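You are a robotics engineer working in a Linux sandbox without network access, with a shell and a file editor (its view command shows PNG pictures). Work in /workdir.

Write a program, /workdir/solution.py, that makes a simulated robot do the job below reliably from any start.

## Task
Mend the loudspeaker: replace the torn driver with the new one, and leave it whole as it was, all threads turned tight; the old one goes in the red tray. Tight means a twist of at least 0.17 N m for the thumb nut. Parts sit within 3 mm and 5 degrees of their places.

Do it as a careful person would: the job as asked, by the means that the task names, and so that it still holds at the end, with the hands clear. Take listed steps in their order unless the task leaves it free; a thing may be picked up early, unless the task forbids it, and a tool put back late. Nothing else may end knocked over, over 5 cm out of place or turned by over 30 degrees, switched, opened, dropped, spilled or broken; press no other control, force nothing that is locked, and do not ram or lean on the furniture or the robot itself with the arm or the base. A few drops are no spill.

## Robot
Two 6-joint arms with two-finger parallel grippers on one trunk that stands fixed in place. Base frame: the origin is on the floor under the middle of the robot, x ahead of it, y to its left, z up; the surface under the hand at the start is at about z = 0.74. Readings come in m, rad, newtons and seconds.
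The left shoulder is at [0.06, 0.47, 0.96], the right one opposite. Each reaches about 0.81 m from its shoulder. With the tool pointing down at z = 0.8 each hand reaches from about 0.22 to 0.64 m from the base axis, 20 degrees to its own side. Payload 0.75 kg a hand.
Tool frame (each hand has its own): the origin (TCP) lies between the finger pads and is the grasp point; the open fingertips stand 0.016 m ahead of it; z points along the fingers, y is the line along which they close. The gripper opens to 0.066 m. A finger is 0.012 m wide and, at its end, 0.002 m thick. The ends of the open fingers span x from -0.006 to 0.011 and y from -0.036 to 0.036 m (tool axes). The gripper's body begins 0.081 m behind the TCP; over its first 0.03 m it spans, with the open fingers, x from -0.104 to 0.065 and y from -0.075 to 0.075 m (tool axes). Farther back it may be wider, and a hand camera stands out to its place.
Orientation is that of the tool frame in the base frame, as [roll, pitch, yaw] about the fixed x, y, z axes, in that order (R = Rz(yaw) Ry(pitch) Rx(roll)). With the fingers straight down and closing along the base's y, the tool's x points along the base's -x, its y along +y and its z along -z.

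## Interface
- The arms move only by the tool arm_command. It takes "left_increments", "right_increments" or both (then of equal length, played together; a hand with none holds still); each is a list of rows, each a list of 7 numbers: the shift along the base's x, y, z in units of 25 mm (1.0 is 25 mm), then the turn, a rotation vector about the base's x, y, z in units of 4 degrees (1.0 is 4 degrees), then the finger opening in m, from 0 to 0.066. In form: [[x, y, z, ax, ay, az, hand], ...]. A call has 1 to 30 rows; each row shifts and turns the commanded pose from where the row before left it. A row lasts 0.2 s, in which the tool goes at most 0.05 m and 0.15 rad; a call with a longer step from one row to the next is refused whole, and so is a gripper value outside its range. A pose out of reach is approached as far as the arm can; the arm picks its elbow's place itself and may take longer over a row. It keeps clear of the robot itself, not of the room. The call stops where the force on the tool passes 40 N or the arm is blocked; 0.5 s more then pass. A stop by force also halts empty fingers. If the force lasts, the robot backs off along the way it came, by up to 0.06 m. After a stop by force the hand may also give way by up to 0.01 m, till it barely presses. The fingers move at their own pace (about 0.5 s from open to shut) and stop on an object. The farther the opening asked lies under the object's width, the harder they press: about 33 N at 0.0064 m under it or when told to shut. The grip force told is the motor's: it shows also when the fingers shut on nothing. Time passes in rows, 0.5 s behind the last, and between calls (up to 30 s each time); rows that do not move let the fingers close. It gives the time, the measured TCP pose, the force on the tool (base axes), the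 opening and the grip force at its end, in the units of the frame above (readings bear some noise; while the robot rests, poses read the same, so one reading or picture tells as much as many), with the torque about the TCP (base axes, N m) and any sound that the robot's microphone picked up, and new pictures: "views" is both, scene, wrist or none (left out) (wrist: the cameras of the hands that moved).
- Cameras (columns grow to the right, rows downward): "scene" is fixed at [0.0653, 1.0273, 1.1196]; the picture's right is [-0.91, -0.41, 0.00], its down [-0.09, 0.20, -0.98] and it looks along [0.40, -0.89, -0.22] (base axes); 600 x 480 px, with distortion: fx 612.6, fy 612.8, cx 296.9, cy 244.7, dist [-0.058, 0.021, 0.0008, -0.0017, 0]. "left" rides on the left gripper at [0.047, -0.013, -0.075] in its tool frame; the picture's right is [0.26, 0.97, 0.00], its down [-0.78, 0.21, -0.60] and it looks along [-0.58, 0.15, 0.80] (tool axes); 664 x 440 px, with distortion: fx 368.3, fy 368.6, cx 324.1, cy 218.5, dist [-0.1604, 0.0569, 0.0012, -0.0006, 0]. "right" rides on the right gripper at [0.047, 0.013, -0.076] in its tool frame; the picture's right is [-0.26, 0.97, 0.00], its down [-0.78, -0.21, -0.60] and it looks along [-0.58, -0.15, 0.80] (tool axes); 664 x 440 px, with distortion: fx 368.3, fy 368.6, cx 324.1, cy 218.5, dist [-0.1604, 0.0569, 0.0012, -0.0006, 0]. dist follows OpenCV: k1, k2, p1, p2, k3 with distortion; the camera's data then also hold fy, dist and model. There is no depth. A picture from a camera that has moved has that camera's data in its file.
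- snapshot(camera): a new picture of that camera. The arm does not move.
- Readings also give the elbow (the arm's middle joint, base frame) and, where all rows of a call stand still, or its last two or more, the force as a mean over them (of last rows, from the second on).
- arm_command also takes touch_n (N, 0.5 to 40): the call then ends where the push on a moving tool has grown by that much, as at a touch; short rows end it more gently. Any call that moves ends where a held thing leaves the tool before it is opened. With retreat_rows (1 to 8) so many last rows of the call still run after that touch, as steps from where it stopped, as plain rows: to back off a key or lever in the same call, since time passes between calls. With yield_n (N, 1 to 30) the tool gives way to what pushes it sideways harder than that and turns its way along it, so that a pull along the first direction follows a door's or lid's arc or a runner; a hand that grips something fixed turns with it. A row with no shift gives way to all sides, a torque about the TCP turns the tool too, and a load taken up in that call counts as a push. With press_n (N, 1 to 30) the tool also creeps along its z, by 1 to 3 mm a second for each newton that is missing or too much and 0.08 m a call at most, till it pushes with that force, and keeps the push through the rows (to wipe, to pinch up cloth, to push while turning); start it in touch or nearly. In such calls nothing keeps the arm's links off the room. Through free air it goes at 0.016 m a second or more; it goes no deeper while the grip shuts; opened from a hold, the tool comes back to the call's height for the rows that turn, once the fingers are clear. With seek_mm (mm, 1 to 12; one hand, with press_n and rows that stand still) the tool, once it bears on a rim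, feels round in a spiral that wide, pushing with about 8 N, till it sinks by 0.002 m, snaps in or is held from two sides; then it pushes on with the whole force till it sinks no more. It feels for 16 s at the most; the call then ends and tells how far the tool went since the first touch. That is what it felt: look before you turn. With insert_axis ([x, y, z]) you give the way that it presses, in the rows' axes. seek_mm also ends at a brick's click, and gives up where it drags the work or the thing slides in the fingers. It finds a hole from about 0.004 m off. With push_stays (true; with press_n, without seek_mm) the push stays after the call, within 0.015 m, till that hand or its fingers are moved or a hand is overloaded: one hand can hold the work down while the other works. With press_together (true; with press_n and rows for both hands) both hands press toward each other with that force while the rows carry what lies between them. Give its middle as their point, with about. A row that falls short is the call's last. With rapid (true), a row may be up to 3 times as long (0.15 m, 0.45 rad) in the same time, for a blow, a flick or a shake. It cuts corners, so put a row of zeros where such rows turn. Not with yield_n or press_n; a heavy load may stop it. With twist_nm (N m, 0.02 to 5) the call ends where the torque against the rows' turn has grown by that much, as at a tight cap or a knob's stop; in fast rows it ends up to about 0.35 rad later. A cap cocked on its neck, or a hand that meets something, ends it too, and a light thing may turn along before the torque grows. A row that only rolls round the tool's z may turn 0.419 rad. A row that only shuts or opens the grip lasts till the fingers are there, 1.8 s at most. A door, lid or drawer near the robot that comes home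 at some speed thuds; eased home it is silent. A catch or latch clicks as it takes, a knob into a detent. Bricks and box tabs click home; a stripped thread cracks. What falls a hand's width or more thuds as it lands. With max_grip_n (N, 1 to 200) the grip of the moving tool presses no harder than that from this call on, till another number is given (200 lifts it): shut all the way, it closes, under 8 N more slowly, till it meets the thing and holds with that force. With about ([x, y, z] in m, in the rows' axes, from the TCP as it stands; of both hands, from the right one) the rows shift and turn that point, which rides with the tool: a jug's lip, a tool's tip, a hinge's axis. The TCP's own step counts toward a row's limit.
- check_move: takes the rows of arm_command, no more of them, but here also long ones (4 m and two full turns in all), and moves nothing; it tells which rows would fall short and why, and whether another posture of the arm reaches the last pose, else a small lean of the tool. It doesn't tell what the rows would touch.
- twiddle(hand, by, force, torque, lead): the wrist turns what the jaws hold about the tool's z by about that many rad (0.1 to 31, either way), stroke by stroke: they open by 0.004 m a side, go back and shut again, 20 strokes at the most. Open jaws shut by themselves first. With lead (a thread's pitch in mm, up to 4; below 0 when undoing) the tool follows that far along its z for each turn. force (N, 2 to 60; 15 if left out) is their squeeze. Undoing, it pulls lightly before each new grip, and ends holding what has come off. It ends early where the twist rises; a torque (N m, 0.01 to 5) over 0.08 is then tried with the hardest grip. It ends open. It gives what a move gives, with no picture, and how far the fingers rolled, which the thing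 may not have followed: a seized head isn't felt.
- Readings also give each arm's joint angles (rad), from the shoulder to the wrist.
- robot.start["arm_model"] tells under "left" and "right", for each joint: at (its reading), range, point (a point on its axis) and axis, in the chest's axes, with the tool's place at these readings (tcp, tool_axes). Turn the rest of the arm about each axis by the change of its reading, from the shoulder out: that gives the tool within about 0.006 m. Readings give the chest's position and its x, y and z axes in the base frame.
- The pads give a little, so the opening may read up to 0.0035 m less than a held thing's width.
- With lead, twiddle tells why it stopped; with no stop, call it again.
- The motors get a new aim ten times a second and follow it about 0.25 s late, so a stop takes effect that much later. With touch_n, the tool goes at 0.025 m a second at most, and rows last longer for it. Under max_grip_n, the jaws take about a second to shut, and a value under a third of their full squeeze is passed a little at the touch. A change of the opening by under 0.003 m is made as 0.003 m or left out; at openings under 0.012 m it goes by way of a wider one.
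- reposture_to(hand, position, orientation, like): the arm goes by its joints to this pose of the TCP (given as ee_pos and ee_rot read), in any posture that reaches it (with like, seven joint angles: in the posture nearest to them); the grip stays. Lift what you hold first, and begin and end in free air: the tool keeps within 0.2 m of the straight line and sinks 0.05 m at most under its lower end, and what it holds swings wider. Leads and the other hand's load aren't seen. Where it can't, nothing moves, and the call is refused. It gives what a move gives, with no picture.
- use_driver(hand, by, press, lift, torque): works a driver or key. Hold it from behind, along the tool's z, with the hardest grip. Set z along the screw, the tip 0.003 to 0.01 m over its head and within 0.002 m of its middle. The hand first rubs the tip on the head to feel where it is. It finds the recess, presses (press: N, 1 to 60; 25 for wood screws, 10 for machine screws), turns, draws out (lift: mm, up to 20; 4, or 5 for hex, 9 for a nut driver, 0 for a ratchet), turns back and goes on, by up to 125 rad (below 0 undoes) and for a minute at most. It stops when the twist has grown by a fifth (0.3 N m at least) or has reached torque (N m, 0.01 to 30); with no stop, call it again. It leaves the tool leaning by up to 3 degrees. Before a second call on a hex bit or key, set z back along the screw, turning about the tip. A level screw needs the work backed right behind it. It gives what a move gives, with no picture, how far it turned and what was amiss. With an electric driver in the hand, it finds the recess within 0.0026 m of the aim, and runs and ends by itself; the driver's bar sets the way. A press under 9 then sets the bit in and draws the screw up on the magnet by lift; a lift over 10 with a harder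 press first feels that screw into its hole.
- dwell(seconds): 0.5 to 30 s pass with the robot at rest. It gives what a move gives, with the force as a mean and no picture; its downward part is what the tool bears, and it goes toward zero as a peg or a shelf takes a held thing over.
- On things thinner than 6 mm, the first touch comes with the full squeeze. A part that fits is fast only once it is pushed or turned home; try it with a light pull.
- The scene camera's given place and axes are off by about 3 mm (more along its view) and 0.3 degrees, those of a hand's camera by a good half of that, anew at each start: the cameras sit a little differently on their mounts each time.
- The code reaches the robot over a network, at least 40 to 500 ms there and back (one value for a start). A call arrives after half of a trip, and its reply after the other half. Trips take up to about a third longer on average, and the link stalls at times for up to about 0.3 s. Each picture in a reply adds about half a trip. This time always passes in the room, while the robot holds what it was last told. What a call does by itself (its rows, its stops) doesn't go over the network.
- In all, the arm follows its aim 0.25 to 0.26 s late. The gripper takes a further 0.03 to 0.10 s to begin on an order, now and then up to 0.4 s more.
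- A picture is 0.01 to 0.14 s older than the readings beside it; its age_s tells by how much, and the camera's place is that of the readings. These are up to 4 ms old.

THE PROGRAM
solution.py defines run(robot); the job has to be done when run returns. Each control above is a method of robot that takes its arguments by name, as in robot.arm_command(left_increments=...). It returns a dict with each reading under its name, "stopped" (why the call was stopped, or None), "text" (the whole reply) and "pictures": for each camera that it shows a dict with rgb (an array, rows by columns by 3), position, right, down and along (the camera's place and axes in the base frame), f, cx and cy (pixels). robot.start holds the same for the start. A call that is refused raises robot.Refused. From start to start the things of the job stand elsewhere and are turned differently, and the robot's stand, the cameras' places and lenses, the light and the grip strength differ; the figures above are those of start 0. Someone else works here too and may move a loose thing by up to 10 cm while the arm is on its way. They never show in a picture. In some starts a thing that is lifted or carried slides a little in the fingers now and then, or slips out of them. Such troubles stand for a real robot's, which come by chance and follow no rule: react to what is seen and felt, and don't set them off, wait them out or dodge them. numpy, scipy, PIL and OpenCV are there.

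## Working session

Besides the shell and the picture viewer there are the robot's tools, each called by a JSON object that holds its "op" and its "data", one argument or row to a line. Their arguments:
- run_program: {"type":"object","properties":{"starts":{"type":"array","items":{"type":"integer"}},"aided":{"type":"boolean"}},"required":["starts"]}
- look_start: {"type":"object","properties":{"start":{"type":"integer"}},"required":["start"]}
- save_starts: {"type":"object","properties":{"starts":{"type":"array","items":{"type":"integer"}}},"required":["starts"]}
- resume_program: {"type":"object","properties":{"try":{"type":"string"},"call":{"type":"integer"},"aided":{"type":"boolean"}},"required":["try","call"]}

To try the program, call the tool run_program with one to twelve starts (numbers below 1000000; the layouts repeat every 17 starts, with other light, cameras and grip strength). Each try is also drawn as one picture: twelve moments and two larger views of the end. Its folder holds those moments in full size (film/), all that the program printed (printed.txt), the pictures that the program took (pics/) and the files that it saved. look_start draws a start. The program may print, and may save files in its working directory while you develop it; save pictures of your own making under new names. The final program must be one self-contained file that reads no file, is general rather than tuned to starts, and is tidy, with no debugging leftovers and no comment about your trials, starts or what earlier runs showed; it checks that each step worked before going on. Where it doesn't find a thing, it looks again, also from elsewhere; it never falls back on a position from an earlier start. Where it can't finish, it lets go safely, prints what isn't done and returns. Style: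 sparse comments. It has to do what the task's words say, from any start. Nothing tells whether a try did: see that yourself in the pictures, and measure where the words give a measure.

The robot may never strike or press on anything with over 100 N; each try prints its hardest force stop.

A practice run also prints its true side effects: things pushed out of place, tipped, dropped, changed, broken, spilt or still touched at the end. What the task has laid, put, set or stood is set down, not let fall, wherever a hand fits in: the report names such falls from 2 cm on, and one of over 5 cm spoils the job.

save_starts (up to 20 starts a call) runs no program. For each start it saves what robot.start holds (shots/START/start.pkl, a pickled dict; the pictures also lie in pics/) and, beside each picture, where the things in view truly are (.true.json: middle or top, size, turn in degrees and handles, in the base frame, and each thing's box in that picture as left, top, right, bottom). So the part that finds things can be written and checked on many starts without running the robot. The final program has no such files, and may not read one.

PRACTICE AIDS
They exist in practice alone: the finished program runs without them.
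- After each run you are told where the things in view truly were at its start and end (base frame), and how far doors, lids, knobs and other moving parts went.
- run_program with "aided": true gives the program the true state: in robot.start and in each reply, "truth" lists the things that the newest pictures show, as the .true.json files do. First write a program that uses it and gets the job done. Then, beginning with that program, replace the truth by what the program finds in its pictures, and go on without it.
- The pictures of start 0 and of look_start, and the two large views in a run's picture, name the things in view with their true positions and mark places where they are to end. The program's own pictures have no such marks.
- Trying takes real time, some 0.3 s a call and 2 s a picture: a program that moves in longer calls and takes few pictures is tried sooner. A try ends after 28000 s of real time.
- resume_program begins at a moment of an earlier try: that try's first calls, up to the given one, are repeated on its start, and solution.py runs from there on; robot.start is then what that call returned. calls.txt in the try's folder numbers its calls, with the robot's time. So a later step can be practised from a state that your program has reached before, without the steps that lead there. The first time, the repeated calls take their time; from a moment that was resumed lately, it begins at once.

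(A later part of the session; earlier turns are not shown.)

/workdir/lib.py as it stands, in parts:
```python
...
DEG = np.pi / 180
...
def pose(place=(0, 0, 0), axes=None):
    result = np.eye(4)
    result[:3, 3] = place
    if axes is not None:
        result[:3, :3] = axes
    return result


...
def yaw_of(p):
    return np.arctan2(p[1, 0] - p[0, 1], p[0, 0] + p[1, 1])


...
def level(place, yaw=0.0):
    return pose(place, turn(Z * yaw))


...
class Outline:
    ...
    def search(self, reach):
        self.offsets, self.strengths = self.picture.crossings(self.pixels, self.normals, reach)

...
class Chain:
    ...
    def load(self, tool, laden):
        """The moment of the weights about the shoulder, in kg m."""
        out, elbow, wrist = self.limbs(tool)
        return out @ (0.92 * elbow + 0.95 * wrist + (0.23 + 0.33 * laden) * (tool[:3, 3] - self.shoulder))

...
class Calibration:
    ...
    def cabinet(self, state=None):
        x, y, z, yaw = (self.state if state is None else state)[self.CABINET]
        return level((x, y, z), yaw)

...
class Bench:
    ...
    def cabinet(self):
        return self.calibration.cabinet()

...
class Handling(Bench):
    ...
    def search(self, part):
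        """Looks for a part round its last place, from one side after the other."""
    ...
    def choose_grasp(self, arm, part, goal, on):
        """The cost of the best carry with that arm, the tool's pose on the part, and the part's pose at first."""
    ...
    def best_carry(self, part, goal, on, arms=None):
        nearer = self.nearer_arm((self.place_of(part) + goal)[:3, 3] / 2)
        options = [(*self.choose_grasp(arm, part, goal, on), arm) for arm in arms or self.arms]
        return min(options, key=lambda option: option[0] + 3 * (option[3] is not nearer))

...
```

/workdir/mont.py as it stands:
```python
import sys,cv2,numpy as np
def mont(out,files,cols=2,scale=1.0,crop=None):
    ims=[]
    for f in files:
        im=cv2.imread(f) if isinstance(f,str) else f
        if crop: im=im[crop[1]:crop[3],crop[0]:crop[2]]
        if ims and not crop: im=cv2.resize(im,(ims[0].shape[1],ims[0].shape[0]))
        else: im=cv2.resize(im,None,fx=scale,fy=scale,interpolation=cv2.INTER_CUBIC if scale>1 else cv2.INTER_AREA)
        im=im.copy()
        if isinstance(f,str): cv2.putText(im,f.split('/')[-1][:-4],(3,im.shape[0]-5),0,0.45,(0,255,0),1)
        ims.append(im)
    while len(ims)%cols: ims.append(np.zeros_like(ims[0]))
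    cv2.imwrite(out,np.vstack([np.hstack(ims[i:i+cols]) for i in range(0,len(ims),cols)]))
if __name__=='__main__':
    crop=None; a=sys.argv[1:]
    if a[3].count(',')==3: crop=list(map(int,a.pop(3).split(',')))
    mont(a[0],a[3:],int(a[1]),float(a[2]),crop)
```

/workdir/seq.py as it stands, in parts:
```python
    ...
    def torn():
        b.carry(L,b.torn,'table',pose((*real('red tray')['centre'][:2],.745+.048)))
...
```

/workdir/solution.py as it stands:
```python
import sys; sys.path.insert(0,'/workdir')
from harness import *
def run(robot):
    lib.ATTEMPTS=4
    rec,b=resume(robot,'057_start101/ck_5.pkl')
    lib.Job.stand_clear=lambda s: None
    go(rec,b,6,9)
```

```bash
cd /workdir && grep -n "CHECKPOINT\|PRINT" runs/058_start101/log.txt | cut -c1-140; awk '/===== 9/,0' runs/058_start101/log.txt | grep  "look\|held\|grasp\|sink [TF]" | cut -c1-135 | head -52
```

```text
51:=== CHECKPOINT 6 at call 217, wall 67 {'arm_command': 57, 'snapshot': 7}
60:=== CHECKPOINT 7 at call 217, wall 68 {'arm_command': 57, 'snapshot': 7}
128:=== CHECKPOINT 8 at call 248, wall 179 {'arm_command': 141, 'snapshot': 22, 'reposture_to': 4}
384:PRINT Trying again, as the new driver would not go over the studs
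392:PRINT Trying again, as the right arm fell short: stopped in row 8 (right hand): the arm was blocked; the commanded pose is now the measu
406:PRINT Trying again, as the right arm fell short: out of reach
412:PRINT TROUBLE in 9 put_on new driver the right arm fell short: out of reach
--- grasp new driver right cost 122 lean 48 rel 40 heading 92 gap 20.0 slack 169 load 0.91 0.7s
  look #253 r 3.6s cab 0.60/304 jump [-1.81 -1.19 -0.61 |  -0.76  -2.03 -14.17] ln:0.60/35 rn:0.53/42 ls:0.58/26 rs:0.66/34
  look #255 r 2.5s cab 0.61/157 jump [-0.45 -0.42  0.13 |  -1.22  -0.14  -0.84] ln:0.67/33 rn:0.55/27 ls:0.61/18 rs:0.53/11 nd:0.61/789
    sink True [ 0.9  0.5 -0.9]
  look #262 r 2.5s cab 0.85/11 jump [-0.00  0.00  0.00 |  -0.00   0.00   0.00] nd:0.38/965 
      held new driver [17.03 45.07 37.43 |   4.77  -0.03  13.77] in cab [-0.71  0.10 51.84 | -29.86 -211.42 102.75]
  look #267 r 2.8s cab 0.68/139 jump [-0.05 -0.37 -0.06 |   3.06   0.01  -3.06] nd:0.39/965 
      held new driver [17.03 45.07 37.43 |   4.77  -0.03  13.77] in cab [-0.16  0.90 -0.49 |  -0.70  -4.38  56.45]
    sink False [-0.1 -1.8 -6. ]
  look #275 r 2.7s cab 0.61/94 jump [ 0.07  0.09 -0.01 |   0.41   0.03   0.18] ln:0.15/18 nd:0.41/966 
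      held new driver [17.30 45.78 38.07 |   5.90  -0.11  13.78] in cab [-0.21  0.21 -0.53 |  -0.93   1.29  48.49]
    sink False [-0.3 -0.8 -4.7]
  look #285 r 2.8s cab 0.68/107 jump [ 0.16  0.04  0.40 |   0.72   0.05  -0.15] ln:0.07/27 nd:0.43/976 
      held new driver [15.98 43.73 38.78 |   5.70  -0.01  14.02] in cab [ 0.35 -2.13 -0.38 |  -0.26   1.19  48.33]
  look #288 r 2.5s cab 0.68/95 jump [ 0.13 -0.26 -0.08 |  -1.18   0.02  -0.78] nd:0.42/973 
      held new driver [16.00 43.75 38.77 |   5.73  -0.00  14.01] in cab [-0.57  0.38 -0.05 |   1.22   1.81  58.17]
    sink True [ 0.3 -1.  -5.5]
  look #295 r 2.7s cab 0.70/91 jump [ 0.01 -0.04  0.03 |   0.33  -0.10   0.27] ln:0.06/28 nd:0.45/939 
      held new driver [15.30 42.34 38.86 |   5.63   0.02  14.10] in cab [-0.06  0.49 -0.36 |  -0.50   1.23  48.77]
    sink False [-0.8 -1.2 -5. ]
  look #302 r 2.7s cab 0.72/85 jump [ 0.03 -0.03  0.03 |   0.37  -0.15  -0.09] ln:0.13/34 nd:0.47/927 
      held new driver [14.48 41.08 38.68 |   5.50  -0.05  14.18] in cab [ 0.37 -1.57  0.32 |   0.58   1.40  48.58]
  look #306 r 2.2s cab 0.68/118 jump [ 0.05 -0.23 -0.01 |  -0.82   0.31  -0.38] nd:0.46/928 
      held new driver [14.34 40.97 38.62 |   5.51  -0.04  14.21] in cab [ 0.02  0.07  0.03 |   2.64   0.87  55.96]
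    sink False [ 0.1 -1.  -6.2]
  look #315 r 2.6s cab 0.71/88 jump [ 0.03  0.01 -0.00 |   0.14  -0.14   0.17] ln:0.06/30 nd:0.47/927 
      held new driver [14.32 40.83 38.66 |   5.47  -0.05  14.21] in cab [-0.45  0.99 -0.69 |  -0.21   1.20  49.57]
    sink False [-1.  -0.9 -5.2]
  look #325 r 2.9s cab 0.65/87 jump [ 0.04  0.06 -0.41 |   0.06   0.28  -0.49] ln:0.12/41 nd:0.49/905 
      held new driver [13.21 39.09 38.61 |   5.38  -0.05  14.32] in cab [ 0.45 -1.15  0.39 |   0.99   0.76  49.14]
  look #329 r 2.7s cab 0.67/105 jump [ 0.13 -0.35  0.37 |  -1.18  -0.05  -0.13] nd:0.48/907 
      held new driver [13.16 38.99 38.58 |   5.40  -0.04  14.31] in cab [ 0.10  0.42 -0.16 |   2.54   2.02  61.28]
    sink True [ 0.4 -1.2 -5.7]
  look #334 r 3.1s cab 0.75/75 jump [ 0.03 -0.06 -0.10 |   0.74  -0.01   0.01] ln:0.24/46 nd:0.51/864 
      held new driver [12.40 37.30 38.44 |   5.39  -0.02  14.43] in cab [ 0.37 -0.31  0.11 |  -1.09   1.26  49.14]
    sink False [ 1.5 -0.7 -5.3]
  look #342 r 2.6s cab 0.74/81 jump [-0.02 -0.03  0.20 |   0.27  -0.15  -0.16] ln:0.21/51 nd:0.50/857 
      held new driver [12.50 35.88 38.70 |   5.19  -0.01  14.20] in cab [ 0.47 -1.91 -0.53 |  -1.75   0.84  49.22]
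  look #349 r 2.4s cab 0.70/90 jump [ 0.04  0.01 -0.10 |  -0.93   0.56  -0.15] ln:0.05/18 nd:0.51/861 
      held new driver [12.14 35.37 38.67 |   5.15  -0.01  14.22] in cab [ 0.16 -0.22 -0.34 |   1.47  -0.04  56.92]
    sink True [-0.3 -0.6 -6. ]
  look #353 r 2.5s cab 0.74/81 jump [-0.05 -0.07 -0.06 |   0.41  -0.18  -0.03] ln:0.23/45 nd:0.51/862 
      held new driver [11.83 34.84 38.74 |   5.08  -0.00  14.18] in cab [ 0.60  0.15 -0.35 |  -0.08   0.74  49.57]
    sink False [-0.8 -1.3 -5.8]
  look #356 r 2.8s cab 0.74/74 jump [-0.03 -0.01  0.05 |  -0.16  -0.43  -0.17] ln:0.23/50 nd:0.52/861 
      held new driver [11.86 34.75 38.97 |   5.05  -0.01  14.16] in cab [ 0.53 -0.44 -0.12 |   0.97   1.72  49.54]
  look #361 r 2.5s cab 0.73/84 jump [ 0.07 -0.02 -0.02 |  -0.12   0.47   0.00] ln:0.19/33 nd:0.52/862 
      held new driver [11.55 34.13 38.94 |   5.04  -0.00  14.21] in cab [ 0.09 -0.07 -0.07 |  -0.18   0.76  55.57]
    sink False [-0.8 -0.7 -6.2]
  look #366 r 3.1s cab 0.73/80 jump [-0.02 -0.06 -0.08 |   0.28   0.13   0.04] ln:0.22/52 nd:0.51/861 
      held new driver [11.16 33.42 38.76 |   5.02  -0.01  14.25] in cab [ 0.49 -0.76  0.06 |   0.59   0.58  49.60]
    sink False [-1.  -1.3 -6.3]
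```

```bash
cd /workdir && awk '/PRINT Trying again, as the new/,0' runs/058_start101/log.txt | cut -c1-230 | head -50
```

```text
PRINT Trying again, as the new driver would not go over the studs
  look #375 r 3.1s cab 0.77/78 jump [ 0.12  0.02 -0.20 |   0.19   0.04   0.14] ln:0.19/57 nd:0.52/861 
      held new driver [10.84 32.57 38.76 |   4.94  -0.00  14.29] in cab [-0.63 -0.97  0.54 |   1.02  -2.91  57.27]
  #376 t706 arm_ r n9 d[-37.4  -4.9  75.3] r2  -> [449.2  91.8 906.9] F[-2.2 -3.  -0.7] T[0.02, -0.18, 0.0] w20.3 g33 stops so far: 1 stopped in row 8 (right hand): the arm was blocked; the commanded pose is now the measured one
RECOVER new driver held [-3.68  0.89 -1.52 | 451.33  87.11 896.88] tilt 4
     TRUTH new driver [0.457, 0.085, 0.877] -92.0 5
     TRUTH torn driver [0.425, 0.388, 0.779] -74.0 0
     TRUTH loudspeaker cabinet [0.465, 0.098, 0.816] -90.0 0
PRINT Trying again, as the right arm fell short: stopped in row 8 (right hand): the arm was blocked; the commanded pose is now the measured one
  #377 t708 arm_ r n6 d[ 1.8 -3.6 99.2] r7  -> [450.7  93.9 956.9] F[ 3.5  6.6 -7.3] T[0.07, -0.07, 0.01] w20.3 g33 stops so far: 1
      miss [-2.8 -0.9  9.5] [ 0.  -1.1 -0.1] dq [  -5.    4. -164.   34.  112.  -35.] lag [  -3. -136.   96.   -3.  -60.   14.] slack 2 load 1.20
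  look #378 r 1.8s cab 0.49/36 jump [ 0.00  0.00  0.00 |   0.00  -0.00   0.00] nd:0.55/882 
      held new driver [ 9.97 26.24 39.94 |   4.43  -0.10  14.41] in cab [ 2.19 -4.81 -1.09 | -14.53  -8.13  97.20]
  #379 t711 arm_ r n8 d[ -21.7  -39.6 -133.9] r26  -> [428.8  61.6 913.3] F[ 1.9  4.6 16.9] T[0.41, 0.06, -0.06] w20.4 g33 stops so far: 1
      miss [38.3 -2.4 51.6] [  0.5 -10.4  -0.1] dq [ -13.  117. -146.   73.  303.  -69.] lag [-10.  37.   0.   5.  26. -17.] slack -0 load 1.20
  look #380 r 2.2s cab 0.50/112 jump [ 0.16  0.46  0.44 |  -4.02   1.31   0.09] ln:0.38/66 rn:0.31/69 rs:0.31/12 nd:0.60/841 
      held new driver [ 4.06 15.04 42.30 |   3.25   0.04  14.14] in cab [ 0.38 -3.25 -1.71 | -35.40 -42.39  55.34]
  #381 t714 arm_ r n30 d[-25.1 -34.7   7.5] r197  -> [425.   60.1 915.5] F[-0.8  1.7  2.7] T[0.33, 0.17, 0.02] w20.4 g34 right hand out of reach, approached as far as the arm can: row 2 (row 2: the arm is stretched; short by 0.003
RECOVER new driver held [-2.24 -6.07 -4.16 | 425.39  54.61 906.96] tilt 6
     TRUTH new driver [0.429, 0.051, 0.887] -94.0 6
     TRUTH torn driver [0.425, 0.388, 0.779] -74.0 0
     TRUTH loudspeaker cabinet [0.465, 0.098, 0.816] -90.0 0
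PRINT Trying again, as the right arm fell short: out of reach
  #382 t720 arm_ r n30 d[-44.2 -65.1 -48.9] r179  -> [395.   -2.4 891.2] F[ 1.6  0.9 -3.3] T[0.03, 0.06, -0.02] w20.3 g33 right hand out of reach, approached as far as the arm can: row 27 (row 27: joint 4 at its end (1 is at the s
RECOVER new driver held [-69.48 -126.07 63.15 | 413.80  -3.88 903.95] tilt 128
     TRUTH new driver [0.425, -0.006, 0.92] -146.0 143
     TRUTH torn driver [0.425, 0.388, 0.779] -74.0 0
     TRUTH loudspeaker cabinet [0.468, 0.095, 0.816] -87.0 0
PRINT TROUBLE in 9 put_on new driver the right arm fell short: out of reach
     TRUTH new driver [0.425, -0.006, 0.92] -146.0 143
     TRUTH spacer sleeve [0.502, 0.165, 0.861] -91.0 0
     TRUTH spacer sleeve [0.535, 0.135, 0.861] -95.0 0
     TRUTH speaker guard [0.463, 0.621, 0.749] -75.0 0
     TRUTH thumb nut [0.416, 0.158, 0.857] 95.0 0
     TRUTH thumb nut [0.396, 0.12, 0.857] -167.0 0
     TRUTH torn driver [0.425, 0.388, 0.779] -74.0 0
     TRUTH loudspeaker cabinet [0.468, 0.095, 0.816] -87.0 0
```

```bash
cd /workdir && python3 mont.py v/m.png 2 0.7 runs/058_start101/ov/{0253,0267,0285,0306}.jpg
```

```text
(no output)
```

View /workdir/v/m.png

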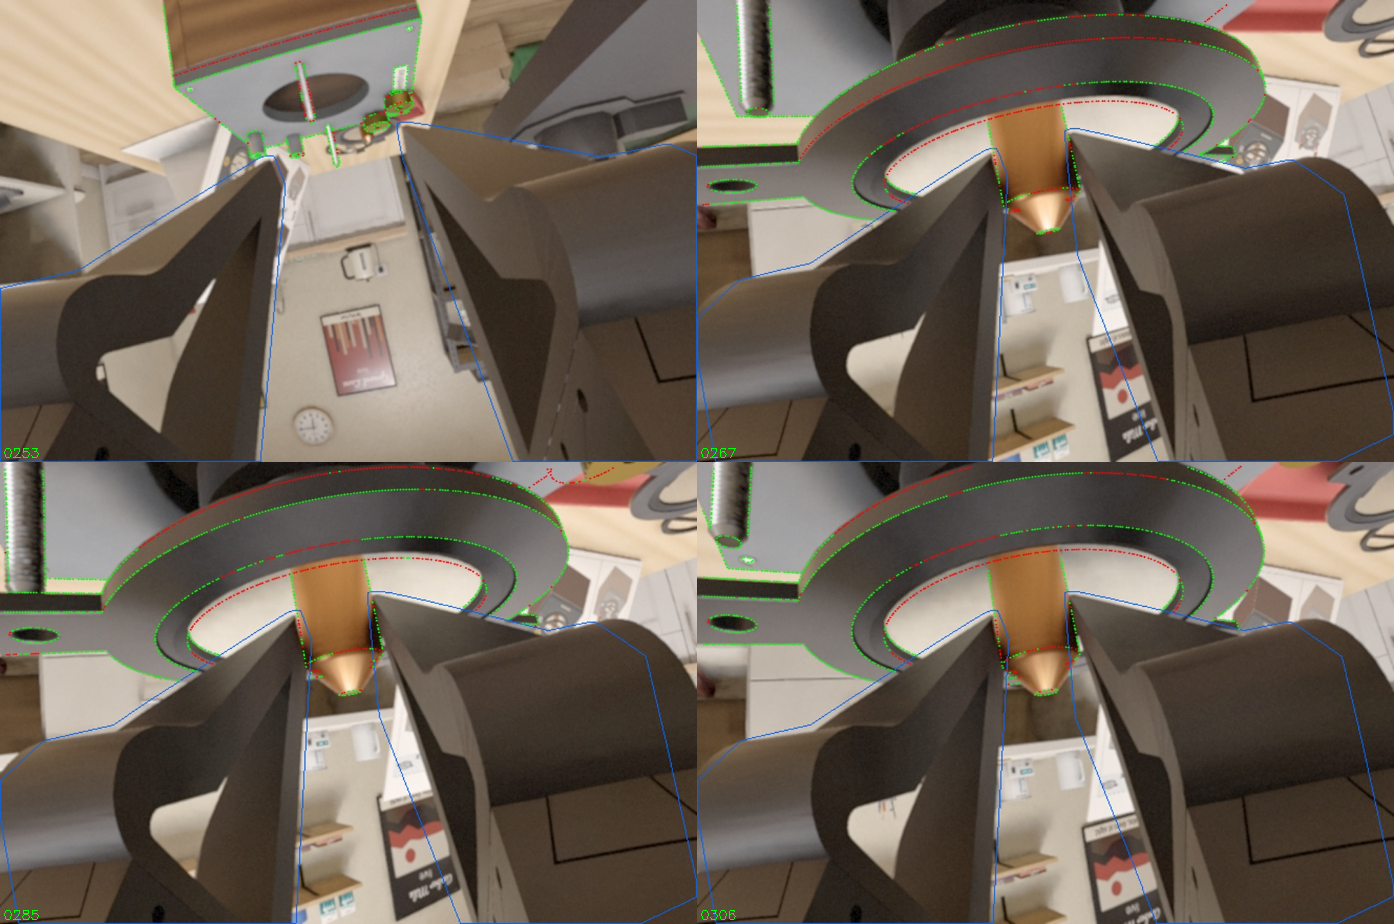

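```bash
cd /workdir && cat > t68.py <<'E'
import glob,re,numpy as np
out=[]
for f in sorted(glob.glob('runs/0[45]*/log.txt')):
    T=open(f).read()
    if 'practice drop' in T: continue
    m=re.search(r'===== \d+ put_on new driver\n(.*?)(=== CHECK|\Z)',T,re.S)
    if not m: continue
    S=m[1]; st=int(f.split('start')[1].split('/')[0])
    g=re.findall(r'--- grasp new driver (\w+) cost (\d+) lean (\d+) rel (\S+)',S)
    if not g: continue
    g=min(g[-2:],key=lambda x:int(x[1]))
    held=re.findall(r'look #\d+ \w \S+ cab (\S+) jump \[([^\]]*)\].*\n\s+held new driver \[([^\]]*)\] in cab \[([^\]]*)\]',S)
    H=[(c,np.array(j.replace('|','').split(),float),np.array(p.replace('|','').split(),float),np.array(q.replace('|','').split(),float)) for c,j,p,q in held]
    near=[h for h in H if np.abs(h[3][3:5]).max()<15]
    loads=[float(x) for x in re.findall(r'load ([\d.]+)',S)]
    used=len(re.findall(r'look #\d+ '+g[0][0],T[:m.start()]))
    if near: out.append((st%17,f"L{st%17:2d} {f.split('/')[1]:13s} {g[0][0]} cost {g[1]:>3} lean {g[2]} rel {g[3]} load {max(loads):.2f} before {used:2d} looks {len(near):2d} pivot {near[-1][2][1]-near[0][2][1]:5.1f} cab {near[0][0]} jump {near[0][1].round(1).tolist()}"))
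for o in sorted(out): print(o[1])
E
python3 t68.py
```

```text
L 0 041_start34   r cost  47 lean 40 rel 10 load 1.01 before 31 looks  3 pivot  -0.0 cab 0.32/140 jump [-0.0, -0.0, -0.0, -0.0, -0.0, 0.0]
L 0 053_start68   r cost  51 lean 42 rel 20 load 1.00 before 33 looks  3 pivot   0.0 cab 0.37/177 jump [0.2, 0.1, -0.1, -0.3, 1.5, 0.6]
L 1 040_start18   r cost  51 lean 42 rel 10 load 1.01 before 29 looks  3 pivot   0.0 cab 0.44/168 jump [-0.3, -0.1, 0.9, 0.5, -0.7, 0.3]
L 1 041_start35   r cost  41 lean 34 rel 20 load 1.00 before 32 looks  3 pivot  -0.1 cab 0.46/127 jump [-0.0, -0.1, 0.2, 0.6, 0.4, 1.2]
L 1 043_start35   r cost  52 lean 42 rel 10 load 1.01 before 33 looks  3 pivot   0.1 cab 0.50/185 jump [0.1, 0.1, -0.1, -0.7, -1.7, -0.1]
L 1 053_start69   r cost  53 lean 42 rel 10 load 1.02 before 33 looks  3 pivot  -0.1 cab 0.52/179 jump [-0.0, 0.1, 0.0, -1.0, 0.2, -0.0]
L 2 041_start36   r cost  50 lean 42 rel 10 load 1.01 before 31 looks  3 pivot  -0.1 cab 0.38/150 jump [0.1, -0.1, -0.3, 0.2, 1.2, 0.7]
L 2 053_start70   r cost  53 lean 18 rel 40 load 1.06 before 32 looks  3 pivot  -0.1 cab 0.52/96 jump [0.0, -0.0, -0.1, -1.2, -0.8, -0.0]
L 3 040_start20   r cost  42 lean 22 rel 40 load 1.03 before 30 looks  7 pivot   8.3 cab 0.56/101 jump [0.1, -0.2, -0.1, 0.3, 0.8, 0.4]
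L 3 041_start37   r cost  36 lean 22 rel 40 load 1.03 before 30 looks  3 pivot  -0.1 cab 0.41/103 jump [-0.1, 0.1, -0.1, 0.1, -0.3, 0.2]
L 4 041_start38   r cost  20 lean 12 rel 30 load 1.02 before 31 looks  4 pivot  -0.1 cab 0.67/71 jump [-0.1, -0.1, -0.0, 0.7, -0.2, -0.0]
L 4 057_start89   r cost  18 lean 12 rel 20 load 1.01 before 32 looks  3 pivot   0.0 cab 0.63/73 jump [-0.1, -0.1, -0.1, 0.9, -0.1, 0.3]
L 5 040_start22   r cost  23 lean 16 rel 20 load 1.05 before 30 looks  3 pivot  -8.8 cab 0.64/59 jump [-0.1, 0.0, 0.1, 0.7, -0.1, 0.0]
L 5 043_start39   r cost  23 lean 16 rel 20 load 1.00 before 31 looks  3 pivot  -0.0 cab 0.80/72 jump [-0.2, 0.1, -0.1, -1.6, -1.7, -0.2]
L 6 040_start23   r cost  58 lean 44 rel 30 load 0.99 before 30 looks  3 pivot  -0.0 cab 0.48/174 jump [0.2, -0.1, -0.1, 0.3, 0.1, 0.5]
L 6 041_start40   r cost  49 lean 22 rel 40 load 1.05 before 30 looks  3 pivot  -0.1 cab 0.49/117 jump [-0.1, 0.0, 0.0, -0.1, -0.1, -0.0]
L 6 043_start40   r cost  55 lean 22 rel 40 load 1.04 before 32 looks  4 pivot   5.6 cab 0.54/114 jump [-0.1, -0.0, 0.0, 0.0, 0.1, 0.0]
L 7 040_start24   r cost  44 lean 34 rel 30 load 1.04 before 46 looks  4 pivot -10.2 cab 0.52/141 jump [-0.1, 0.4, -0.1, -5.1, -3.6, -1.2]
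L 7 041_start24   r cost  41 lean 30 rel 30 load 1.01 before 31 looks  3 pivot  -0.0 cab 0.48/125 jump [-0.1, 0.0, -0.3, -0.6, -0.5, -0.5]
L 7 043_start41   r cost  42 lean 32 rel 30 load 1.00 before 32 looks  3 pivot  -0.5 cab 0.50/143 jump [0.0, 0.0, -0.5, -0.5, -0.7, -0.1]
L 8 040_start25   r cost  45 lean 20 rel 30 load 1.06 before 71 looks  3 pivot  -0.2 cab 0.69/90 jump [-0.0, -0.0, -0.1, -1.1, -1.2, -0.1]
L 8 043_start42   r cost  39 lean 20 rel 30 load 1.04 before 70 looks  3 pivot  -1.0 cab 0.72/81 jump [0.0, 0.0, -0.2, -0.9, -0.6, 0.1]
L 8 053_start59   r cost  42 lean 22 rel 40 load 1.09 before 73 looks  4 pivot  -9.2 cab 0.43/127 jump [0.0, 0.0, 0.1, -0.4, -0.7, 0.6]
L 9 040_start26   r cost  51 lean 40 rel 30 load 1.00 before 32 looks  3 pivot   0.3 cab 0.46/166 jump [-0.1, -0.0, -0.2, -0.1, -0.7, -0.7]
L 9 043_start26   r cost  74 lean 42 rel 30 load 1.13 before 39 looks 10 pivot -15.9 cab 0.46/162 jump [0.4, 0.1, 0.4, -2.3, 2.2, -1.7]
L 9 043_start43   r cost  67 lean 42 rel 30 load 1.04 before 32 looks  3 pivot   0.0 cab 0.42/169 jump [-0.1, -0.1, -0.4, 1.4, -1.4, -0.6]
L 9 053_start60   r cost  62 lean 40 rel 30 load 1.03 before 33 looks  3 pivot   0.0 cab 0.44/157 jump [-0.2, 0.1, -0.2, 0.6, -1.1, -0.7]
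L 9 057_start94   r cost  61 lean 40 rel 30 load 1.03 before 31 looks  3 pivot   0.1 cab 0.43/147 jump [-0.2, 0.1, -0.1, -1.1, -2.5, -0.6]
L10 040_start27   r cost 118 lean 50 rel 30 load 1.06 before 24 looks  3 pivot   0.0 cab 0.76/85 jump [-0.0, -0.2, 0.0, -0.2, -0.8, -0.8]
L10 041_start27   r cost  70 lean 42 rel 30 load 1.22 before 25 looks  3 pivot  -0.0 cab 0.44/153 jump [-0.0, 0.0, -0.1, -0.2, -0.3, -0.5]
L10 043_start27   r cost  83 lean 44 rel 30 load 1.07 before 25 looks  4 pivot  -0.1 cab 0.38/107 jump [-0.1, 0.1, -0.1, -1.0, -0.5, -0.5]
L10 043_start44   r cost  74 lean 42 rel 20 load 1.07 before 25 looks  4 pivot  -0.1 cab 0.47/188 jump [0.2, -0.1, 0.3, 0.5, 2.5, -0.5]
L10 053_start61   r cost  80 lean 44 rel 30 load 1.06 before 25 looks  3 pivot  -0.1 cab 0.46/161 jump [-0.0, -0.2, 0.0, -0.2, -0.7, -0.4]
L10 057_start95   r cost  77 lean 42 rel 20 load 1.08 before 25 looks  4 pivot  -0.1 cab 0.51/192 jump [0.0, -0.2, -0.1, 0.6, -0.0, -0.2]
L11 043_start45   r cost  23 lean 16 rel 30 load 1.00 before 32 looks  3 pivot   0.1 cab 0.61/69 jump [0.1, -0.0, -0.1, 0.6, 1.0, 0.3]
L11 053_start62   r cost  26 lean 18 rel 30 load 1.00 before 32 looks  3 pivot  -0.1 cab 0.61/89 jump [-0.0, 0.1, 0.0, -0.9, -0.2, -0.1]
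L12 043_start46   r cost  50 lean 20 rel 40 load 1.05 before 32 looks  3 pivot  -0.2 cab 0.46/112 jump [-0.0, 0.1, 0.0, -0.7, -1.1, 0.2]
L12 053_start63   r cost  55 lean 20 rel 40 load 1.07 before 32 looks  3 pivot  -0.3 cab 0.44/109 jump [-0.1, -0.0, -0.1, -0.3, -1.4, 0.4]
L13 040_start30   l cost  40 lean 34 rel -30 load 1.02 before 29 looks 17 pivot  -8.4 cab 0.41/165 jump [0.0, -0.2, 0.4, 3.5, -0.1, 1.1]
L13 053_start64   r cost  41 lean 34 rel 30 load 1.01 before 31 looks  3 pivot   0.0 cab 0.52/155 jump [-0.1, 0.1, -0.5, 0.6, 0.2, -0.3]
L14 040_start31   r cost  38 lean 32 rel 20 load 1.01 before 30 looks  3 pivot  -0.1 cab 0.45/119 jump [0.1, 0.0, -0.0, 0.3, 1.0, -0.5]
L14 053_start65   r cost  44 lean 36 rel 20 load 1.00 before 32 looks  3 pivot   0.1 cab 0.44/173 jump [-0.5, 0.2, -0.3, -1.6, -2.8, -0.8]
L15 040_start32   r cost  96 lean 42 rel 30 load 1.12 before 35 looks  3 pivot  -0.1 cab 0.51/187 jump [0.0, -0.2, -0.0, 0.5, -0.4, -0.3]
L15 053_start66   r cost  95 lean 42 rel 30 load 1.11 before 33 looks  3 pivot   0.0 cab 0.52/156 jump [-0.0, 0.0, -0.4, 0.0, -0.6, -0.7]
L15 057_start100  r cost  97 lean 42 rel 30 load 1.12 before 42 looks  6 pivot  -1.9 cab 0.17/151 jump [-0.0, -0.0, -0.0, 0.0, -0.0, 0.0]
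L15 057_start117  r cost  94 lean 44 rel 30 load 1.10 before 33 looks  4 pivot   0.0 cab 0.57/151 jump [0.1, -0.1, 0.1, -0.5, 0.4, -0.5]
L15 057_start83   r cost 101 lean 42 rel 30 load 1.12 before 33 looks  3 pivot   0.1 cab 0.43/156 jump [0.1, -0.0, -0.4, 0.3, -0.6, -0.9]
L16 040_start33   r cost 116 lean 48 rel 40 load 1.16 before  1 looks  3 pivot   0.0 cab 0.54/113 jump [0.0, -0.4, -0.0, 0.3, -0.6, 2.6]
L16 041_start33   r cost 121 lean 46 rel 40 load 1.17 before  1 looks  3 pivot   0.0 cab 0.52/115 jump [-0.4, -0.2, -0.2, -1.9, -2.9, -0.9]
L16 053_start67   r cost 115 lean 46 rel 40 load 1.15 before  1 looks  3 pivot   0.6 cab 0.56/105 jump [-0.5, -0.3, 0.0, 0.9, -2.2, 0.8]
L16 057_start101  r cost 102 lean 46 rel 40 load 1.13 before  1 looks 20 pivot  -5.5 cab 0.57/154 jump [0.2, -0.9, 1.0, 1.2, 1.6, -1.0]
L16 057_start118  r cost 117 lean 46 rel 40 load 1.15 before  1 looks  3 pivot   0.4 cab 0.56/162 jump [-0.0, -0.5, -0.1, 1.1, -1.0, 1.3]
L16 058_start101  r cost 122 lean 48 rel 40 load 1.22 before  0 looks 21 pivot -18.8 cab 0.68/139 jump [-0.0, -0.4, -0.1, 3.1, 0.0, -3.1]
```

```bash
cd /workdir && cat > t69.py <<'E'
import sys,pickle,time,types; sys.path.insert(0,'/workdir')
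from lib import *
for run in '057_start101','057_start83','057_start95','057_start94','053_start59','053_start70':
    n,b=pickle.load(open(f'runs/{run}/ck_8.pkl','rb'))
    for a in b.arms: a.cargo=None
    w=b.new.where; goal=b.cabinet@b.new.seat
    print(run,'cab',b.cabinet[:2,3].round(3),round(yaw_of(b.cabinet)/DEG),'new',w[:2,3].round(3),round(yaw_of(w)/DEG),'torn store',b.torn.store is not None and b.torn.store[:2,3].round(3),'direct',[round(b.choose_grasp(a,b.new,goal,'studs')[0]) if b.choose_grasp(a,b.new,goal,'studs')[0]<1e9 else None for a in b.arms])
    for x,y in (0.30,0.0),(0.32,-0.05),(0.34,-0.08),(0.30,0.05):
        sp=pose([x,y,w[2,3]]); b.new.where=w; c,g,like,arm=b.best_carry(b.new,sp,'table')
        if c==np.inf: print('   ',x,y,'inf'); continue
        res=[]
        for yaw in range(0,180,30):
            b.new.where=level(sp[:3,3],yaw*DEG); r=b.best_carry(b.new,goal,'studs'); res.append('%s%.0f'%(r[3].side[0],r[0]))
        print('   ',x,y,'leg1 %.0f'%c,arm.side,'leg2',res)
E
python3 t69.py
```

```text
057_start101 cab [0.465 0.068] -4 new [ 0.442 -0.114] 52 torn store False direct [None, 102]
    0.3 0.0 leg1 8 right leg2 ['l28', 'l30', 'l44', 'l31', 'l26', 'l26']
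    0.32 -0.05 leg1 6 right leg2 ['l45', 'l64', 'r102', 'l58', 'l33', 'l35']
    0.34 -0.08 leg1 6 right leg2 ['l73', 'r113', 'r102', 'r105', 'l81', 'l61']
    0.3 0.05 leg1 27 right leg2 ['l27', 'l30', 'l33', 'l39', 'l26', 'l27']
057_start83 cab [0.47  0.054] -2 new [ 0.425 -0.195] 73 torn store False direct [None, 101]
    0.3 0.0 leg1 10 right leg2 ['l34', 'l37', 'l54', 'l44', 'l34', 'l35']
    0.32 -0.05 leg1 2 right leg2 ['l45', 'l73', 'r97', 'r100', 'l39', 'l35']
    0.34 -0.08 leg1 2 right leg2 ['l73', 'r117', 'r98', 'r100', 'l90', 'l61']
    0.3 0.05 leg1 28 right leg2 ['l34', 'l36', 'l41', 'l44', 'l34', 'l38']
057_start95 cab [0.409 0.053] -1 new [ 0.358 -0.22 ] 172 torn store False direct [None, 77]
    0.3 0.0 leg1 17 right leg2 ['l20', 'l24', 'l40', 'l110', 'r92', 'l26']
    0.32 -0.05 leg1 12 right leg2 ['r75', 'r80', 'r70', 'r73', 'r103', 'r103']
    0.34 -0.08 leg1 3 right leg2 ['r73', 'r80', 'r70', 'r73', 'r77', 'r71']
    0.3 0.05 leg1 31 right leg2 ['l19', 'l19', 'l29', 'l52', 'l191', 'l26']
057_start94 cab [0.461 0.003] 2 new [ 0.419 -0.305] 63 torn store False direct [None, 61]
    0.3 0.0 leg1 10 right leg2 ['r57', 'l57', 'r69', 'r114', 'l67', 'r60']
    0.32 -0.05 leg1 2 right leg2 ['l55', 'r69', 'r58', 'r70', 'r63', 'r59']
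    0.34 -0.08 leg1 4 right leg2 ['r61', 'r70', 'r57', 'r71', 'r63', 'r59']
    0.3 0.05 leg1 28 right leg2 ['l55', 'l57', 'l61', 'l67', 'l55', 'l66']
053_start59 cab [ 0.507 -0.087] 0 new [ 0.5   -0.083] 2 torn store [0.37 0.08] direct [200, 34]
    0.3 0.0 leg1 27 right leg2 ['r35', 'r34', 'r35', 'r37', 'r40', 'r38']
    0.32 -0.05 leg1 27 right leg2 ['r35', 'r36', 'r35', 'r37', 'r41', 'r38']
    0.34 -0.08 leg1 27 right leg2 ['r35', 'r36', 'r35', 'r37', 'r41', 'r37']
    0.3 0.05 leg1 27 right leg2 ['r36', 'r34', 'r35', 'r38', 'r62', 'r63']
053_start70 cab [0.414 0.006] 0 new [ 0.427 -0.263] 171 torn store False direct [None, 53]
    0.3 0.0 leg1 12 right leg2 ['l35', 'l38', 'l54', 'l89', 'r63', 'r43']
    0.32 -0.05 leg1 50 right leg2 ['r97', 'l96', 'linf', 'linf', 'linf', 'r66']
    0.34 -0.08 leg1 54 right leg2 ['linf', 'r81', 'r90', 'linf', 'linf', 'linf']
    0.3 0.05 leg1 35 right leg2 ['l35', 'l37', 'l41', 'l67', 'l93', 'l43']
```

```bash
cd /workdir && cp solution.py v/harness_resume_057.py && cp v/final_056.py solution.py && wc -l solution.py src/*.py && diff -r src src_056 | head -300
```

```text
  2033 solution.py
    87 src/a_geom.py
   247 src/b_shapes.py
   403 src/c_vision.py
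   430 src/d_arm.py
   234 src/e_bench.py
   645 src/f_job.py
  4079 total
diff -r src/b_shapes.py src_056/b_shapes.py
166,167d165
<     s.tube(0, 0, 38.5, 40, -17, 0, weight=0)
<     s.tube(0, 0, 0, 40, -19, -17, weight=0)
diff -r src/d_arm.py src_056/d_arm.py
164c164
<         self.opening, self.cargo = OPEN, None
---
>         self.opening, self.laden = OPEN, False
167,170d166
<     @property
<     def laden(self):
<         return self.cargo is not None and self.cargo.foot > 0
< 
263,264d258
<         if self.cargo and not self.holds(self.cargo):
<             raise Trouble(f"the {self.cargo.name} has left the fingers")
diff -r src/e_bench.py src_056/e_bench.py
65c65
<         self.cabinet_share, self.surveyed = 0.0, False
---
>         self.cabinet_seen = False
107,108c107,108
<         self.cabinet_share = fit.share("cabinet") * (fit.support["cabinet"][0] > 25)
<         if self.cabinet_share > 0.35:
---
>         self.cabinet_seen = fit.support["cabinet"][0] > 25 and fit.share("cabinet") > 0.35
>         if self.cabinet_seen:
145,146d144
<         for arm in self.arms:
<             arm.cargo = next((each for each in self.parts if each.on is arm), None)
153,154c151
<             nearest = yaw_of(self.cabinet) + wrap(yaw_of(rough) - yaw_of(self.cabinet), np.pi / 2)
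<             for yaw in [nearest] if self.surveyed else [yaw_of(rough), wrap(yaw_of(rough) + np.pi / 2, np.pi)]:
---
>             for yaw in yaw_of(rough), wrap(yaw_of(rough) + np.pi / 2, np.pi):
198c195
<         tilts = (0, 55, 90, 125, 180) if part in self.nuts else (0, 90)
---
>         tilts = (0, 55, 90, 125, 180) if part in self.nuts else (0,)
205d201
<         yaws = np.arange(0, 360 if abs(middle[2, 2]) < 0.9 else 1, 15) * DEG
207a204
>             yaws = np.arange(0, 360 if abs(middle[2, 2]) < 0.9 else 1, 15) * DEG
211,213c208
<         if part.round:
<             return sweep(picture, part.shape, middle, reach, yaws[:12], things, 4)
<         coarse, fine = (np.arange(0, 180, step) * DEG for step in (60, 5))
---
>         coarse, fine = (np.arange(0, 1 if part.round else 180, step) * DEG for step in (60, 5))
diff -r src/f_job.py src_056/f_job.py
118c118
<                 if gap > (-5 if part.held else -1) * MM and (on != "astray" or arm.allows(turned @ grasp)):
---
>                 if gap > -MM and (on != "astray" or arm.allows(turned @ grasp)):
155,157c155,160
<         if part.on is not arm and not part.seen:
<             raise Trouble(f"the {part.name} is not where it should be")
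<         if part.on is arm and part.share < 0.5:
---
>         if part.on is not arm:
>             if not part.seen:
>                 raise Trouble(f"the {part.name} is not where it should be")
>         elif not arm.holds(part):
>             raise Trouble(f"the {part.name} has left the fingers")
>         elif part.share < 0.5:
185a189
>         arm.laden = part.foot > 0
215a220
>         arm.laden = False
435,436c440
<         self.inspect_cabinet(0.02)
<         self.surveyed = True
---
>         self.inspect_cabinet()
438c442
<     def inspect_cabinet(self, reach):
---
>     def inspect_cabinet(self):
441c445
<         if not self.find_cabinet(self.view(self.nearer_arm(middle), middle, 0.22), middle, reach):
---
>         if not self.find_cabinet(self.view(self.nearer_arm(middle), middle, 0.22), middle, 0.02):
566a571
>         arm.laden = False
570,571c575,577
<         if self.cabinet_share < 0.55 and np.linalg.norm(place[:3, 3] - self.cabinet[:3, 3]) < 0.15:
<             self.inspect_cabinet(0.1)
---
>         if not self.cabinet_seen and np.linalg.norm(place[:3, 3] - self.cabinet[:3, 3]) < 0.15:
>             self.search_cabinet()
>             self.look(self.working)
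583,585d588
<     def lay_by(self, part):
<         (self.park if part.round else self.discard if part is self.torn else self.put_aside)(part)
< 
587d589
<         """A part may have shifted in the fingers, so every other attempt takes a fresh grip."""
592,593d593
<                 if attempt % 2 and part.held and part is not self.torn:
<                     self.lay_by(part)
607c607
<             self.lay_by(part)
---
>             (self.park if part.round else self.discard if part is self.torn else self.put_aside)(part)
```

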